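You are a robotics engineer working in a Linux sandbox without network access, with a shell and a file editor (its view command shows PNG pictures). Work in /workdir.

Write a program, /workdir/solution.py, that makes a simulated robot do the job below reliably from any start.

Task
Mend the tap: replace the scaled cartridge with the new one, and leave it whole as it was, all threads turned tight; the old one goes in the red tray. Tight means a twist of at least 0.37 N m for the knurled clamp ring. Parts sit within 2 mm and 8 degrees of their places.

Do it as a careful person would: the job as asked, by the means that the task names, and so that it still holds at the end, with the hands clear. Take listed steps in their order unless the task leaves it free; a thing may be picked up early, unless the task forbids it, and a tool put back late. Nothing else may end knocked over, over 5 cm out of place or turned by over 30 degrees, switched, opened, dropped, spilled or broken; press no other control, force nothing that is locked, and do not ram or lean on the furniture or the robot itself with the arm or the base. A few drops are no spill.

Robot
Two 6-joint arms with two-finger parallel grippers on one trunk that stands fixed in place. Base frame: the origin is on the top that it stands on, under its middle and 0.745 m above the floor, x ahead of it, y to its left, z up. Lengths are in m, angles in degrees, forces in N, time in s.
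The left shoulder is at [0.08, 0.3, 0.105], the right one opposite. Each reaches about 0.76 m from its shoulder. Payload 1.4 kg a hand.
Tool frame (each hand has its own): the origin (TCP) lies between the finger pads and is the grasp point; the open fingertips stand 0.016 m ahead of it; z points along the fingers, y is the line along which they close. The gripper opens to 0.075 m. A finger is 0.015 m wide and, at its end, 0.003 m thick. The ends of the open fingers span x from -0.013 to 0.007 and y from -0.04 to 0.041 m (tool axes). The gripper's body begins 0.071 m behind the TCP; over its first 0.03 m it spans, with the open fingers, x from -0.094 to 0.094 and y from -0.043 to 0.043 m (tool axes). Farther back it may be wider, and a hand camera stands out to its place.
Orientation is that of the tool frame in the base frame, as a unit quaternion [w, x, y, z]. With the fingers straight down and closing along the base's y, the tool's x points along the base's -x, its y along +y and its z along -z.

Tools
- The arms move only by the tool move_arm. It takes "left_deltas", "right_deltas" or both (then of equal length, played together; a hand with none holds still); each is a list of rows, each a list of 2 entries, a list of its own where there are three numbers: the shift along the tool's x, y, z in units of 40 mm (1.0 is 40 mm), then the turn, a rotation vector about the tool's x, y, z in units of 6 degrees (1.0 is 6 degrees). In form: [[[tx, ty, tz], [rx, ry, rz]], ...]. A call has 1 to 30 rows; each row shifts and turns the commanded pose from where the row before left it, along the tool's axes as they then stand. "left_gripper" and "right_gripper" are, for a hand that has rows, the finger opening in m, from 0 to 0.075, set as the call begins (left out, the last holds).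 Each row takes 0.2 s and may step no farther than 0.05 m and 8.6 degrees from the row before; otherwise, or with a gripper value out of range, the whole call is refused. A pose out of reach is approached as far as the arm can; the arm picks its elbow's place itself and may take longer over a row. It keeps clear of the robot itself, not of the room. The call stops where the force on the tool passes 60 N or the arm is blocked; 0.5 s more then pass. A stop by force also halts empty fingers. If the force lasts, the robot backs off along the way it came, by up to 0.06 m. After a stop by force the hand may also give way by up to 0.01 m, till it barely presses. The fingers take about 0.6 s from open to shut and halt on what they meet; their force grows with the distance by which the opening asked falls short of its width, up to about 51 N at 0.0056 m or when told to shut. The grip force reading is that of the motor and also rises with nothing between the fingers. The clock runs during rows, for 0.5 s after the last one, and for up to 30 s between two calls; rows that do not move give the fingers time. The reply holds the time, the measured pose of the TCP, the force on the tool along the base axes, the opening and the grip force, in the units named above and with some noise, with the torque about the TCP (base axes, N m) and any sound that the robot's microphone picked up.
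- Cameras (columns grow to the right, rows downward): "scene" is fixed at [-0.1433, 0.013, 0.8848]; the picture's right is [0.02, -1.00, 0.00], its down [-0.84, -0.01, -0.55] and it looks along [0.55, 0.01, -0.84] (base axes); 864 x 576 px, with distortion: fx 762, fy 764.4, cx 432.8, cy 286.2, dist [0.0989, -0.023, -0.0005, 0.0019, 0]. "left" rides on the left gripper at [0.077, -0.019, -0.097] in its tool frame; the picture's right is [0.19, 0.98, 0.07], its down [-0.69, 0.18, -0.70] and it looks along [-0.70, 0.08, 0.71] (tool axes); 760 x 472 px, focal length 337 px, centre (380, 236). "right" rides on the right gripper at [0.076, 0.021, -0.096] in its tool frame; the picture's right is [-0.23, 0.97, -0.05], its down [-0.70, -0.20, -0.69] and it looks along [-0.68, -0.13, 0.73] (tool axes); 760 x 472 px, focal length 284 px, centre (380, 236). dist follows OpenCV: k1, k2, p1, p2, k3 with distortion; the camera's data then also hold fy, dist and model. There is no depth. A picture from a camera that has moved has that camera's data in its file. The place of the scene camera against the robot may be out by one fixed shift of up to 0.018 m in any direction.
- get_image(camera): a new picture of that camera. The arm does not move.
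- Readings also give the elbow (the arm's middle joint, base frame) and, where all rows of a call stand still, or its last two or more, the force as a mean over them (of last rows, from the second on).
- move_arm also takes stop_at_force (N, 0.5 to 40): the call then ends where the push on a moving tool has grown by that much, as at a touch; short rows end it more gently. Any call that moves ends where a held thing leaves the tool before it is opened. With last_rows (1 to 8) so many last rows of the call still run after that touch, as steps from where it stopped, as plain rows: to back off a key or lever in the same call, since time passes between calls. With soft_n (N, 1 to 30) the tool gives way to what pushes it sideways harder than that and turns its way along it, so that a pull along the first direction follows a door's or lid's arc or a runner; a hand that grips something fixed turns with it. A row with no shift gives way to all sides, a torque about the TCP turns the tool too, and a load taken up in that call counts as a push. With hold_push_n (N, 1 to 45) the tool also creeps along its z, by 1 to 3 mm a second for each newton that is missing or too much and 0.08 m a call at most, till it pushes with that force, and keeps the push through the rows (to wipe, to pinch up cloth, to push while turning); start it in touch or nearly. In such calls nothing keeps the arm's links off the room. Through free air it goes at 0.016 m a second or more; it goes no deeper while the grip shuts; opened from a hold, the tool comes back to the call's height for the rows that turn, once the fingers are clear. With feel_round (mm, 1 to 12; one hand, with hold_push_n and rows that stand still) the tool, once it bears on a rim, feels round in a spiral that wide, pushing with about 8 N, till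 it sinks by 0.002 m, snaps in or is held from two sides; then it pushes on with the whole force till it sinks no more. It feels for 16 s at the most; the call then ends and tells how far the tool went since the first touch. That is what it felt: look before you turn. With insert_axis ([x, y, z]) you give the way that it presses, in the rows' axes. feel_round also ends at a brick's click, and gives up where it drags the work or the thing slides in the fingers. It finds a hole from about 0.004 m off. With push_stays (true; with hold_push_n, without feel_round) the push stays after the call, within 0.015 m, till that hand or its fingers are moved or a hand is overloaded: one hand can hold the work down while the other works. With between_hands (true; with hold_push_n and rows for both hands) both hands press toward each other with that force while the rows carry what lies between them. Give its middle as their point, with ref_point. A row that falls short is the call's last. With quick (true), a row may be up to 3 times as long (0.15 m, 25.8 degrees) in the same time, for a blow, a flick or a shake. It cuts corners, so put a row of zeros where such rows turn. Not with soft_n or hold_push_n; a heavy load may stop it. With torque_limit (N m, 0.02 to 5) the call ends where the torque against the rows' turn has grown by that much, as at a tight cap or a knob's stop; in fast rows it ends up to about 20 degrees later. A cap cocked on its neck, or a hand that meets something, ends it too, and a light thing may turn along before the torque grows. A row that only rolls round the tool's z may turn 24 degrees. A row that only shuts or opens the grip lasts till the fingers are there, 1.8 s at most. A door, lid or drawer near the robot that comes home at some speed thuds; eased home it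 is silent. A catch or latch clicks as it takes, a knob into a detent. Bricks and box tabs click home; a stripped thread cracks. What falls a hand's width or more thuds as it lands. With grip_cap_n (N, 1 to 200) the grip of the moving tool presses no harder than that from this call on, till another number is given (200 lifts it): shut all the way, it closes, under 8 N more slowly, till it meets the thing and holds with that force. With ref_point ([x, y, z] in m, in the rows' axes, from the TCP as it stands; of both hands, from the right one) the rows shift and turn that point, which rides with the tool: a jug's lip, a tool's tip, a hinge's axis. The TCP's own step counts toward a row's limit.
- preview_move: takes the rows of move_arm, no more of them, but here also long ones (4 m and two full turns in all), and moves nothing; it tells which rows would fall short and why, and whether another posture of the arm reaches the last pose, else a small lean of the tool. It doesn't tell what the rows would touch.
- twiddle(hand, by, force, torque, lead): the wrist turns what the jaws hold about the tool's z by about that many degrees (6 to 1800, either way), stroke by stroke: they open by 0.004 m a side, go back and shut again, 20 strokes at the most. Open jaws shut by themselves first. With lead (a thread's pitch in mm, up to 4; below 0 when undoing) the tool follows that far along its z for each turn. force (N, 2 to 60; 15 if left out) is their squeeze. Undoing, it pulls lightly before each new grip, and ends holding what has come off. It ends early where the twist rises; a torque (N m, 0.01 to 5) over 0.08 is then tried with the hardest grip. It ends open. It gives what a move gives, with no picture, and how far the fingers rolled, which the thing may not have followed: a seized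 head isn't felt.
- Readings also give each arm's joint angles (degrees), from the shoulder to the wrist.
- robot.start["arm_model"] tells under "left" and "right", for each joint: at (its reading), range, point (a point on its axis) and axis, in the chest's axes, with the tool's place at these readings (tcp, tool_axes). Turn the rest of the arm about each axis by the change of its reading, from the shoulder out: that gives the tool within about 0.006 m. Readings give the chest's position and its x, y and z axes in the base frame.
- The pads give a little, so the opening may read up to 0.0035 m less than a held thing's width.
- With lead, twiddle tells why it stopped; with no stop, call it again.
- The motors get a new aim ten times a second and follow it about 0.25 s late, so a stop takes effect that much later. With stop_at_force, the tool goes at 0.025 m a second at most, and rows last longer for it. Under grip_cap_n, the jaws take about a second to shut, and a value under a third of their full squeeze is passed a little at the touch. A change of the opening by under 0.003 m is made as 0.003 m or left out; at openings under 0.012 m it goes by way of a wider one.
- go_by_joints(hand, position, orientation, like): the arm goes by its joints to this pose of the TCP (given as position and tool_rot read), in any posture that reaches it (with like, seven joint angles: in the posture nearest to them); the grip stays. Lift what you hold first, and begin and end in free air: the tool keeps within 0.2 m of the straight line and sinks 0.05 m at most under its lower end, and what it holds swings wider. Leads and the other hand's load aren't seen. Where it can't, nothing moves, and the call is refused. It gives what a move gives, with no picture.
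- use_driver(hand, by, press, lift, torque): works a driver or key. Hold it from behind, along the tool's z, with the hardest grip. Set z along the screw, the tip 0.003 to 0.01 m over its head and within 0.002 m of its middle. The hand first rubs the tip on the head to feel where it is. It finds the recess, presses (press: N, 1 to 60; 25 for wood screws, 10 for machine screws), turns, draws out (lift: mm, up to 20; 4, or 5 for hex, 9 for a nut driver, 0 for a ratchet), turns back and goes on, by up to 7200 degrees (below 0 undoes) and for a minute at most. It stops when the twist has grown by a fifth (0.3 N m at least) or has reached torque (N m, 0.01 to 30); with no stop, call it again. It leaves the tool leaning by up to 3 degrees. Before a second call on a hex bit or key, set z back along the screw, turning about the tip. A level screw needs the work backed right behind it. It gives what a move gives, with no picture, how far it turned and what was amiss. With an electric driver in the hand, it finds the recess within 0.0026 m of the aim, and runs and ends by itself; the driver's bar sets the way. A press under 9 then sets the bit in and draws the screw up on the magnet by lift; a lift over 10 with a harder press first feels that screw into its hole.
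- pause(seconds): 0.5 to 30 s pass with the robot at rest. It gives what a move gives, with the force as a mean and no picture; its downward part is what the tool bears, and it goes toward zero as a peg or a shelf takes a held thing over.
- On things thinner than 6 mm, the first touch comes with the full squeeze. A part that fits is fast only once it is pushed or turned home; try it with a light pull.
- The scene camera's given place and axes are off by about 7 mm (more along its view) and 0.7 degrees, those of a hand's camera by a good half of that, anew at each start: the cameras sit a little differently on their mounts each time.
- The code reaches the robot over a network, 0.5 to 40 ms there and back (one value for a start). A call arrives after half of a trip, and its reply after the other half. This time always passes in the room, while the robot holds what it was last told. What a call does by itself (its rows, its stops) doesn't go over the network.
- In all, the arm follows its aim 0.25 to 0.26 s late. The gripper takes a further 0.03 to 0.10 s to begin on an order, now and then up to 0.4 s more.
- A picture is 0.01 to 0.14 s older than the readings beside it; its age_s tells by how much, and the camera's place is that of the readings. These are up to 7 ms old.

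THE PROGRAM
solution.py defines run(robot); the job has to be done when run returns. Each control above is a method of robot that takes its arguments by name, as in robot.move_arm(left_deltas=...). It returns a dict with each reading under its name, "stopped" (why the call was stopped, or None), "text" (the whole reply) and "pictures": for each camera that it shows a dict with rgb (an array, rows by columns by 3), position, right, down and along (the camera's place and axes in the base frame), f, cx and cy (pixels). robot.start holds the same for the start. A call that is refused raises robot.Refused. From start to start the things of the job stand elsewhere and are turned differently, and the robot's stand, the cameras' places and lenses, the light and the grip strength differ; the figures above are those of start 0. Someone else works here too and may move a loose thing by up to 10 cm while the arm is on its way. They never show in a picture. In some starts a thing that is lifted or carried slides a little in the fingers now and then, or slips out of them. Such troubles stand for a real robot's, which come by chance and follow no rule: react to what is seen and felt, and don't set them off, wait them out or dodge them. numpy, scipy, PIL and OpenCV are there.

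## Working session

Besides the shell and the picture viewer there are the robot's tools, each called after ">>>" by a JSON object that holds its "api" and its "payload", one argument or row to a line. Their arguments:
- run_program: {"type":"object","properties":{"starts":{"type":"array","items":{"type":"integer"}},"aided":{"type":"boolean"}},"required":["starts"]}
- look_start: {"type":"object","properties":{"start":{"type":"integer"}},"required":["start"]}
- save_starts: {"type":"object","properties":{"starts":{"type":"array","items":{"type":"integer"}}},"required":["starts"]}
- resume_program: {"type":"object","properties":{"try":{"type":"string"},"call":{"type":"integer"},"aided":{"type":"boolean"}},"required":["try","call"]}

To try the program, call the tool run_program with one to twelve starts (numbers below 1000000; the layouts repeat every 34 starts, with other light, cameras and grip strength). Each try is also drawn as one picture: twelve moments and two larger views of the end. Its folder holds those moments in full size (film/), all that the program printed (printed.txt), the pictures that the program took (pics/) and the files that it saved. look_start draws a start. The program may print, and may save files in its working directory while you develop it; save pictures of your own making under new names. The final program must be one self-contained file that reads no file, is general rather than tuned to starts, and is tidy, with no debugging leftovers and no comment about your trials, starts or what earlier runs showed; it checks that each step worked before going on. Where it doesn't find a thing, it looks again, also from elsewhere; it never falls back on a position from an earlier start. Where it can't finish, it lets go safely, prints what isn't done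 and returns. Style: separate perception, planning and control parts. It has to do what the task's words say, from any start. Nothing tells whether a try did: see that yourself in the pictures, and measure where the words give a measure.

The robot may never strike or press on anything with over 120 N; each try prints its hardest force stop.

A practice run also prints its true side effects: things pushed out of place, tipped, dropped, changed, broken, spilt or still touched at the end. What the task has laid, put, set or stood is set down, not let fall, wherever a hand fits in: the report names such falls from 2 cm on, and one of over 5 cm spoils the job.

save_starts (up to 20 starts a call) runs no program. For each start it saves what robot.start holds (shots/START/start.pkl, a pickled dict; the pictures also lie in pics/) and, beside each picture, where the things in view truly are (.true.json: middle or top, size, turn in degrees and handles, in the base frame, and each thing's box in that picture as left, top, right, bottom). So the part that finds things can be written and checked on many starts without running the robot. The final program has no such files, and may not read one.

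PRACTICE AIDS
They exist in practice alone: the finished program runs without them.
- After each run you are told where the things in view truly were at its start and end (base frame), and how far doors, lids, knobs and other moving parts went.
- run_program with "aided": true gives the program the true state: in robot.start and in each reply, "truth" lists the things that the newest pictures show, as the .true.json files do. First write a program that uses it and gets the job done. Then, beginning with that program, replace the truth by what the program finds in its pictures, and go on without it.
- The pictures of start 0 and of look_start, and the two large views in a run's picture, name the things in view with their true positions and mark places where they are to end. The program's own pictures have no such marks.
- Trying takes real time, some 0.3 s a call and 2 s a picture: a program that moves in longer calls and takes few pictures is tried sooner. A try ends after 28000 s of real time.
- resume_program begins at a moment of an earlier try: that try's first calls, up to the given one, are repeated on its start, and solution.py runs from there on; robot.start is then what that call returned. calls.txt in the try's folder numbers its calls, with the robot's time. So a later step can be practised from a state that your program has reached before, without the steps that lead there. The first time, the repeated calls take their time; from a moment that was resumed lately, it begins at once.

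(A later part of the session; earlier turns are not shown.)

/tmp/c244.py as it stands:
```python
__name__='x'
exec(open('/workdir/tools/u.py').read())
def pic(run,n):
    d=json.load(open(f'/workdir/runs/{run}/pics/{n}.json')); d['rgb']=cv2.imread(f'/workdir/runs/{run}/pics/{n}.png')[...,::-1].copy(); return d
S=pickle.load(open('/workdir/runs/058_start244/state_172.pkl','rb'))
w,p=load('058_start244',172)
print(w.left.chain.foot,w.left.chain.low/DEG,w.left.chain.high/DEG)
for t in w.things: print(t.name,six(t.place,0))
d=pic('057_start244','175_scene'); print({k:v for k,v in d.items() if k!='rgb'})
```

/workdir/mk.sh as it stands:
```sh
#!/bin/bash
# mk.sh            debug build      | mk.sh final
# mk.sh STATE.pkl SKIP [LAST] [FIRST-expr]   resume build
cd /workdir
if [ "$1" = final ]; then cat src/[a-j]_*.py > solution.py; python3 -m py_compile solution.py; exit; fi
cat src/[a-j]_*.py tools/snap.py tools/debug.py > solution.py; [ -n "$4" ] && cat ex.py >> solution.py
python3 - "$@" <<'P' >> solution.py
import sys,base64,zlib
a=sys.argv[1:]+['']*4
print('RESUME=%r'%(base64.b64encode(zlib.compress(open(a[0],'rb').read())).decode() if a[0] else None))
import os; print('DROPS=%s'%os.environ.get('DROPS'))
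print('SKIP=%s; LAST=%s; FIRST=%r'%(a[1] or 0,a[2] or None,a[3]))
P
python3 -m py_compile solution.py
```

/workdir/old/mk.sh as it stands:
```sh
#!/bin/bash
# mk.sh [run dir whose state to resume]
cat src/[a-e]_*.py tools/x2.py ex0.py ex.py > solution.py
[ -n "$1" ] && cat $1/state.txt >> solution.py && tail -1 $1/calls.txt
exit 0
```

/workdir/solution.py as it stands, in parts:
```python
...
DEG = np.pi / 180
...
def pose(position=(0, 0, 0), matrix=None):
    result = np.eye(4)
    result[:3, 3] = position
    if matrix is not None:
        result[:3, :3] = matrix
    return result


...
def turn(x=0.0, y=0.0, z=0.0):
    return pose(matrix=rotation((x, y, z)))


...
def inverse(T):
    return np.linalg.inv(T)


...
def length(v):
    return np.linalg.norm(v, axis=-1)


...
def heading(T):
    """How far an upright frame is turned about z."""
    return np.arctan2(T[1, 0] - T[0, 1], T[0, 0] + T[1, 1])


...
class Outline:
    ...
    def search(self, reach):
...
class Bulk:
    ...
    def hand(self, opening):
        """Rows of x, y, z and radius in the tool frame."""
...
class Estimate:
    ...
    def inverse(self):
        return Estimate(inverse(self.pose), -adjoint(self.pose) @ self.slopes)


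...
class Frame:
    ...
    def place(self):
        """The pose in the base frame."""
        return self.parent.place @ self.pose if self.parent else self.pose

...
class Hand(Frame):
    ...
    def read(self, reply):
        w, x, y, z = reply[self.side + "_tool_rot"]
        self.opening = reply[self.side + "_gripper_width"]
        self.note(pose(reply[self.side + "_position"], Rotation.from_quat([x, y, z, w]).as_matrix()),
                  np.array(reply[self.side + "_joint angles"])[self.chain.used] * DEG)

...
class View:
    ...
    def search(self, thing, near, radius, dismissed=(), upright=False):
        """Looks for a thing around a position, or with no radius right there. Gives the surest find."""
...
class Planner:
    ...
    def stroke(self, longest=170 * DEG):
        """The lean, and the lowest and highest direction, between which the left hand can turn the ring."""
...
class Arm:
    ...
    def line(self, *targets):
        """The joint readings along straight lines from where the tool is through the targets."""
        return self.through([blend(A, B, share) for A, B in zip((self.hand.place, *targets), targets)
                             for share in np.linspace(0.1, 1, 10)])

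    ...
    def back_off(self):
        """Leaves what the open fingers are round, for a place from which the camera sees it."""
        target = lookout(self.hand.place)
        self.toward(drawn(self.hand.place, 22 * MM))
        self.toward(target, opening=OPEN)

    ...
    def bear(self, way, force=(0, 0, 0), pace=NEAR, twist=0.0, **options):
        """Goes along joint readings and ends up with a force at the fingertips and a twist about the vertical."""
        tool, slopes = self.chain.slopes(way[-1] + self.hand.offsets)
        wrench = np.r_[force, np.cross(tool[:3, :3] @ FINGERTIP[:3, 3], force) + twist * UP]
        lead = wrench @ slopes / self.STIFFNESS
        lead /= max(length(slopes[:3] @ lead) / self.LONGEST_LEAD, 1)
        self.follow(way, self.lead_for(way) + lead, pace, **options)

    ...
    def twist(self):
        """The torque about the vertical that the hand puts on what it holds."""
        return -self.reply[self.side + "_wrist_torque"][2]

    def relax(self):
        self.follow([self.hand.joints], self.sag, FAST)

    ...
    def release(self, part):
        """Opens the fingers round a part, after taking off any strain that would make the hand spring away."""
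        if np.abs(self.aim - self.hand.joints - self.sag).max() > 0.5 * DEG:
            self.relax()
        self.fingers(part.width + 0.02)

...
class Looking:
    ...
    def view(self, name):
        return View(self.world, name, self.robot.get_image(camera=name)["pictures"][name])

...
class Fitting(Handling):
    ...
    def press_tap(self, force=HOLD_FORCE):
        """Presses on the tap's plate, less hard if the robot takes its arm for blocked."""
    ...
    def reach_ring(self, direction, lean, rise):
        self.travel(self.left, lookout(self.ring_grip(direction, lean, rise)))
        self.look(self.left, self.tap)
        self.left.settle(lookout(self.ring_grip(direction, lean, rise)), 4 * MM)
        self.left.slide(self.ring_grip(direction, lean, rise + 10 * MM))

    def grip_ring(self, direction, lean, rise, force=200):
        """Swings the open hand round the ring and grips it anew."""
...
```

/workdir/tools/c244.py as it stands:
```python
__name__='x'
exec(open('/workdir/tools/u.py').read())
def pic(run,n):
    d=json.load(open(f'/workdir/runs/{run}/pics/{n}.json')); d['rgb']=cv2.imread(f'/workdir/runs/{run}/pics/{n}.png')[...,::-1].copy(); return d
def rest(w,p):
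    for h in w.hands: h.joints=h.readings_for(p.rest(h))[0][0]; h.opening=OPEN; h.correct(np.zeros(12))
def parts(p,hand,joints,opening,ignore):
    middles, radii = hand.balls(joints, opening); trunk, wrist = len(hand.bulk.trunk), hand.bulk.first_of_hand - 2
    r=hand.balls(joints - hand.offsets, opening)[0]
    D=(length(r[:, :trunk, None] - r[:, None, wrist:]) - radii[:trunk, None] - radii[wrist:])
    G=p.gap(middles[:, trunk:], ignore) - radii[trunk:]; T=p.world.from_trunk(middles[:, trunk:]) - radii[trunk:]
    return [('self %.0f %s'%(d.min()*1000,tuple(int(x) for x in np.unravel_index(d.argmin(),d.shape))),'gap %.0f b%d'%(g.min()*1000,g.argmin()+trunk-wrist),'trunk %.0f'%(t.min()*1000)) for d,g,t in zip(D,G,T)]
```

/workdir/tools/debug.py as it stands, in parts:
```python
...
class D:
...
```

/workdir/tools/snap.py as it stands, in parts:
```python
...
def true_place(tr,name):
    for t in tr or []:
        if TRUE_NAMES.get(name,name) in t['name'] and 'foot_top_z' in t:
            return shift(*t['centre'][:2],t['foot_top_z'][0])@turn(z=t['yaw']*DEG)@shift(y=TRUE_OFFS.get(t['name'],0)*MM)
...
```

```bash
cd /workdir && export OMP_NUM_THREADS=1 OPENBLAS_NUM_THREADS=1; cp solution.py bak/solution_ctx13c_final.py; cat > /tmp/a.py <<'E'
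exec(open('/workdir/tools/c244.py').read())
import re
for d in sorted(glob.glob('/workdir/runs/06[4-6]*')):
    r=Run(os.path.basename(d)); hs=[]
    for c,l in r.looks.items():
        A,B=true_place(l['truth'],'tap'),true_place(l['truth'],'clamp ring')
        if A is not None and B is not None:
            T=inverse(A)@B
            if length(T[:2,3])<0.004: hs.append((c,round(heading(T)/DEG),round(T[2,3]*1000,1)))
    L=open(d+'/say.txt').read().split('\n')
    i=[k for k,l in enumerate(L) if '>twist_ring -0.64' in l]
    tz=[]
    if i:
        for l in L[i[-1]+1:i[-1]+30]:
            m=re.search(r'\. move l .* g(\d+) .*Tz(-?[\d.]+)',l)
            if m and int(m[1])>30: tz.append(float(m[2]))
    print(d[-2:],hs[0][1:],hs[-1][1:],tz[:9])
E
python3 /tmp/a.py
```

```text
64 (0, np.float64(109.0)) (106, np.float64(110.0)) [0.23, 0.29, 0.36, 0.44, 0.52, 0.57, 0.64, 0.01]
65 (76, np.float64(111.0)) (3, np.float64(110.0)) [0.12, 0.13, 0.14, 0.36, 0.31, 0.47, 0.52, 0.53, 0.56]
66 (44, np.float64(110.0)) (68, np.float64(163.0)) []
67 (0, np.float64(110.0)) (102, np.float64(110.0)) [0.14, 0.09, 0.21, 0.31, 0.42, 0.47, 0.64, 0.02]
68 (-52, np.float64(111.0)) (69, np.float64(110.0)) [0.3, 0.32, 0.39, 0.3, 0.45, 0.42, 0.49, 0.43, 0.48]
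69 (152, np.float64(110.0)) (9, np.float64(110.0)) [0.19, 0.53, 0.51, 0.43, 0.59, -0.02]
70 (-132, np.float64(111.0)) (103, np.float64(110.0)) [0.3, 0.52, 0.47, 0.52, 0.47, 0.56, -0.02]
71 (0, np.float64(110.0)) (1, np.float64(110.0)) [0.22, 0.38, 0.37, 0.43, 0.56, 0.47, -0.04]
35 (152, np.float64(110.0)) (127, np.float64(110.0)) [0.29, 0.34, 0.45, 0.53, 0.55, 0.02]
72 (-171, np.float64(111.0)) (121, np.float64(110.0)) [0.35, 0.43, 0.51, 0.66, 0.64, -0.04]
73 (-113, np.float64(111.0)) (8, np.float64(110.0)) [0.26, 0.31, 0.38, 0.42, 0.49, 0.5, 0.63, -0.01]
74 (0, np.float64(110.0)) (143, np.float64(110.0)) [0.28, 0.41, 0.44, 0.57, 0.58, 0.0]
75 (-133, np.float64(111.0)) (160, np.float64(110.0)) [0.19, 0.41, 0.39, 0.48, 0.54, 0.62, 0.58, -0.01]
76 (0, np.float64(110.0)) (26, np.float64(110.0)) [0.07, 0.23, 0.32, 0.54, 0.47, -0.04]
77 (108, np.float64(110.0)) (-145, np.float64(110.0)) [0.26, 0.35, 0.49, 0.71, 0.62, 0.02]
78 (0, np.float64(110.0)) (98, np.float64(110.0)) [0.17, 0.11, 0.19, 0.38, 0.39, 0.49, 0.54, 0.48, 0.04]
79 (-146, np.float64(111.0)) (148, np.float64(110.0)) [0.17, 0.35, 0.33, 0.4, 0.63, 0.59, 0.56, 0.06]
80 (-129, np.float64(111.0)) (-3, np.float64(110.0)) [0.07, 0.09, 0.1, 0.14, 0.24, 0.35, 0.41, 0.5, 0.53]
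81 (-172, np.float64(111.0)) (119, np.float64(110.0)) [0.11, 0.1, 0.26, 0.32, 0.51, 0.5, 0.49, 0.0]
82 (0, np.float64(110.0)) (-155, np.float64(110.0)) [0.21, 0.33, 0.41, 0.35, 0.58, 0.61, -0.04]
83 (0, np.float64(110.0)) (173, np.float64(110.0)) [0.14, 0.37, 0.45, 0.54, 0.53, 0.54, 0.55, 0.05]
84 (113, np.float64(110.0)) (-47, np.float64(110.0)) [0.25, 0.42, 0.49, 0.58, 0.44, -0.03]
85 (-25, np.float64(111.0)) (104, np.float64(110.0)) [0.13, 0.08, 0.23, 0.47, 0.41, 0.53, 0.65, -0.09]
86 (-167, np.float64(110.0)) (58, np.float64(109.0)) [0.12, 0.08, 0.13, 0.23, 0.29, 0.44, 0.44, 0.63, 0.05]
87 (-100, np.float64(111.0)) (21, np.float64(110.0)) [0.25, 0.37, 0.52, 0.43, 0.52, 0.59, 0.11]
88 (-44, np.float64(111.0)) (86, np.float64(110.0)) [0.06, 0.15, 0.25, 0.31, 0.61, 0.51, 0.59, -0.03]
89 (0, np.float64(110.0)) (103, np.float64(110.0)) [0.27, 0.34, 0.46, 0.59, 0.58, 0.0]
90 (0, np.float64(110.0)) (37, np.float64(110.0)) [0.18, 0.25, 0.48, 0.53, 0.6, 0.0]
```

View /workdir/runs/067_start255/film.png

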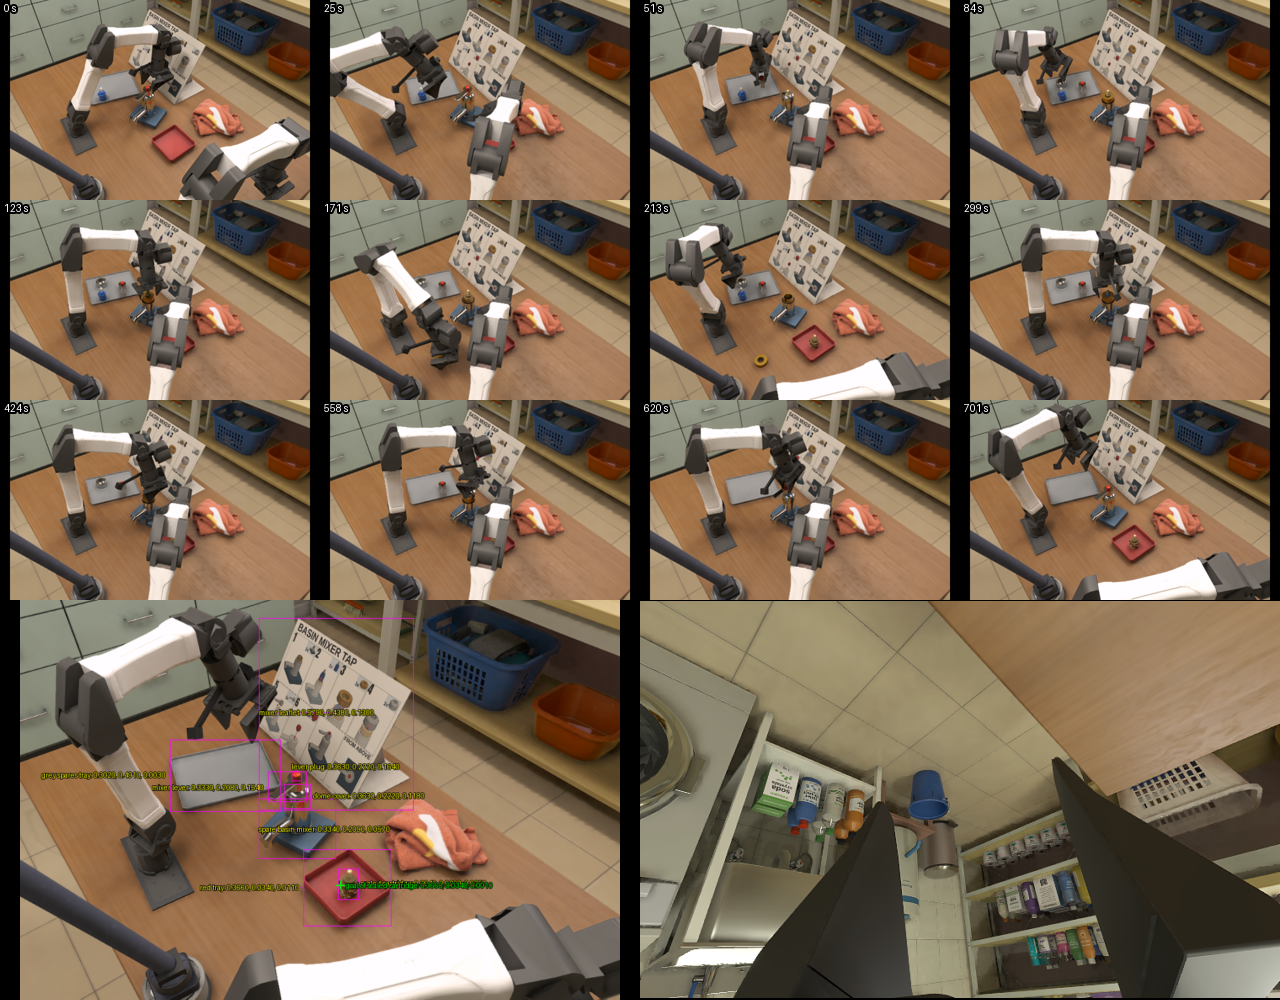

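```bash
cd /workdir; cat ex.py; grep -nE ">attempt|>unscrew_ring|>free_ring" runs/066_start89/say.txt | sed -E 's/ +/ /g' | cut -c1-80; ls runs/066_start89 | grep state | tr '\n' ' '
```

```text
def ex(j,name):
    if not getattr(D,'did',0):
        D.did=1
        for a in j.arms: a.regain()
        raise Missing(getattr(j.world,name))
1: 0 0 >attempt survey
33: 11 25 >attempt put_aside lever
87: 43 64 >attempt put_aside dome
128: 66 89 >attempt put_aside clamp ring
135: 67 90 >unscrew_ring
225: 125 210 >attempt discard old cartridge
305: 173 269 >attempt push_on new cartridge
383: 216 316 >attempt screw_on clamp ring
537: 308 465 >attempt push_on dome
595: 338 500 >attempt push_on lever
686: 389 556 >attempt confirm_discarded old cartridge
state_0.pkl state_11.pkl state_125.pkl state_173.pkl state_191.pkl state_199.pkl state_216.pkl state_226.pkl state_232.pkl state_242.pkl state_295.pkl state_308.pkl state_317.pkl state_323.pkl state_338.pkl state_348.pkl state_354.pkl state_389.pkl state_396.pkl state_43.pkl state_66.pkl 
```

```bash
cd /workdir && export OMP_NUM_THREADS=1 OPENBLAS_NUM_THREADS=1; cmp solution.py bak/solution_ctx13c_final.py && echo final-intact; cp ex.py old/ex_missing.py; cat > ex.py <<'E'
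def ex(j):
    arm=j.left
    lean,low,high=j.plan.stroke(); middle=(low+high)/2
    j.reach_ring(middle,lean,0); j.grip_ring(middle-20*DEG,lean,0)
    start,axis=arm.hand.place,pose(j.tap.position); j.press_tap(j.TWIST_HOLD_FORCE); a=0.0
    for tw in (0,0.15,0.25,0.3,0.35,0.4,0.45,0.5,0.55,0.6,0.65,0.7,0.75):
        arm.bear(arm.line(axis@turn(z=a+0.3*DEG)@inverse(axis)@start),twist=tw)
        a=heading(arm.hand.place@inverse(start)); felt=arm.twist(); j.view('left')
        A,B=true_place(D.truth,'tap'),true_place(D.truth,'clamp ring')
        print('asked %.2f felt %.2f hand %.1f ring-on-tap %.0f'%(tw,felt,a/DEG,heading(inverse(A)@B)/DEG))
        if a>25*DEG: break
    arm.relax(); arm.release(j.world.ring); arm.back_off()
E
./mk.sh runs/066_start89/state_308.pkl 7 7 "[('x',ex,j)]"; sed -n 307,309p runs/066_start89/calls.txt
```

```text
final-intact
307 465.1 s get_image
308 465.6 s get_image
309 468.7 s move_arm
```

>>> {"api": "resume_program", "payload": {
  "try": "066_start89",
  "call": 308,
  "aided": true
}}

```text
start 89: the program ran to its end; ended at 496 s after 41 calls; force stops 0; side effects: none; picture: runs/068_start89/film.png
truly, at the start (base frame, m): spare basin mixer middle [0.182, 0.027, 0.057], turned -120.0 degrees; new cartridge middle [0.176, 0.214, 0.035], turned 131.0 degrees; dome cover middle [0.21, 0.011, 0.118], turned -120.0 degrees; mixer lever middle [0.181, 0.028, 0.154], turned -120.0 degrees; lever plug middle [0.21, 0.011, 0.164], turned -120.0 degrees; red tray middle [0.33, -0.201, 0.011], turned -89.0 degrees; grey spares tray middle [0.261, 0.25, 0.003], turned -84.0 degrees; orange t-shirt middle [0.53, -0.192, 0.019], its own corners (two of the hem, then the upper outer ends) [[0.581, -0.169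, 0.0], [0.526, -0.198, -0.001], [0.498, -0.13, -0.002], [0.573, -0.307, -0.001]], the middle of its top edge [0.485, -0.226, -0.001], 22% lying open; mixer leaflet middle [0.541, 0.133, 0.13], turned -92.0 degrees
truly, at the end (base frame, m): spare basin mixer middle [0.182, 0.027, 0.057], turned -120.0 degrees; new cartridge middle [0.209, 0.012, 0.117], turned -119.0 degrees; knurled clamp ring middle [0.21, 0.011, 0.115], turned -10.0 degrees; dome cover middle [0.347, 0.118, 0.014], turned -119.0 degrees; mixer lever middle [0.293, 0.209, 0.018], turned -60.0 degrees; lever plug middle [0.322, 0.226, 0.028], turned -60.0 degrees; scaled cartridge middle [0.331, -0.201, 0.035], turned 120.0 degrees; red tray top [0.33, -0.201, 0.001], turned -89.0 degrees; grey spares tray middle [0.261, 0.25, 0.003], turned -84.0 degrees; red tray middle [0.33, -0.201, 0.011], turned -89.0 degrees; orange t-shirt middle [0.53, -0.192, 0.019], its own corners (two of the hem, then the upper outer ends) [[0.581, -0.169, 0.0], [0.526, -0.198, -0.001], [0.498, -0.13, -0.002], [0.573, -0.307, -0.001]], the middle of its top edge [0.485, -0.226, -0.001], 22% lying open; mixer leaflet middle [0.541, 0.133, 0.13], turned -92.0 degrees
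asked 0.00 felt 0.01 hand 0.2 ring-on-tap 103
asked 0.15 felt 0.03 hand 0.3 ring-on-tap 103
asked 0.25 felt 0.22 hand 0.3 ring-on-tap 103
asked 0.30 felt 0.22 hand 0.3 ring-on-tap 103
asked 0.35 felt 0.32 hand 0.5 ring-on-tap 103
asked 0.40 felt 0.35 hand 0.5 ring-on-tap 103
asked 0.45 felt 0.35 hand 0.5 ring-on-tap 103
asked 0.50 felt 0.48 hand 0.8 ring-on-tap 103
asked 0.55 felt 0.49 hand 1.2 ring-on-tap 104
asked 0.60 felt 0.51 hand 1.6 ring-on-tap 104
asked 0.65 felt 0.41 hand 2.6 ring-on-tap 105
asked 0.70 felt 0.38 hand 4.5 ring-on-tap 107
asked 0.75 felt 0.19 hand 7.6 ring-on-tap 110
The tap is mended.
```

```bash
cd /workdir && ./mk.sh final && cmp solution.py bak/solution_ctx13c_final.py && echo SAME && wc solution.py && python -c "import ast;ast.parse(open('solution.py').read())" && grep -n -i -E "open\(|pickle|truth|debug|imwrite|\.save\(|start [0-9]|run 0[0-9]|trial" solution.py | head -30
```

```text
SAME
  2584  15614 134031 solution.py
```

```bash
cd /workdir && cat mk.sh && ls src
```

```text
#!/bin/bash
# mk.sh            debug build      | mk.sh final
# mk.sh STATE.pkl SKIP [LAST] [FIRST-expr]   resume build
cd /workdir
if [ "$1" = final ]; then cat src/[a-j]_*.py > solution.py; python3 -m py_compile solution.py; exit; fi
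cat src/[a-j]_*.py tools/snap.py tools/debug.py > solution.py; [ -n "$4" ] && cat ex.py >> solution.py
python3 - "$@" <<'P' >> solution.py
import sys,base64,zlib
a=sys.argv[1:]+['']*4
print('RESUME=%r'%(base64.b64encode(zlib.compress(open(a[0],'rb').read())).decode() if a[0] else None))
import os; print('DROPS=%s'%os.environ.get('DROPS'))
print('SKIP=%s; LAST=%s; FIRST=%r'%(a[1] or 0,a[2] or None,a[3]))
P
python3 -m py_compile solution.py
a_geom.py
b_shapes.py
c_fit.py
d_models.py
e_arm.py
f_belief.py
g_eyes.py
h_plan.py
i_control.py
j_job.py
```

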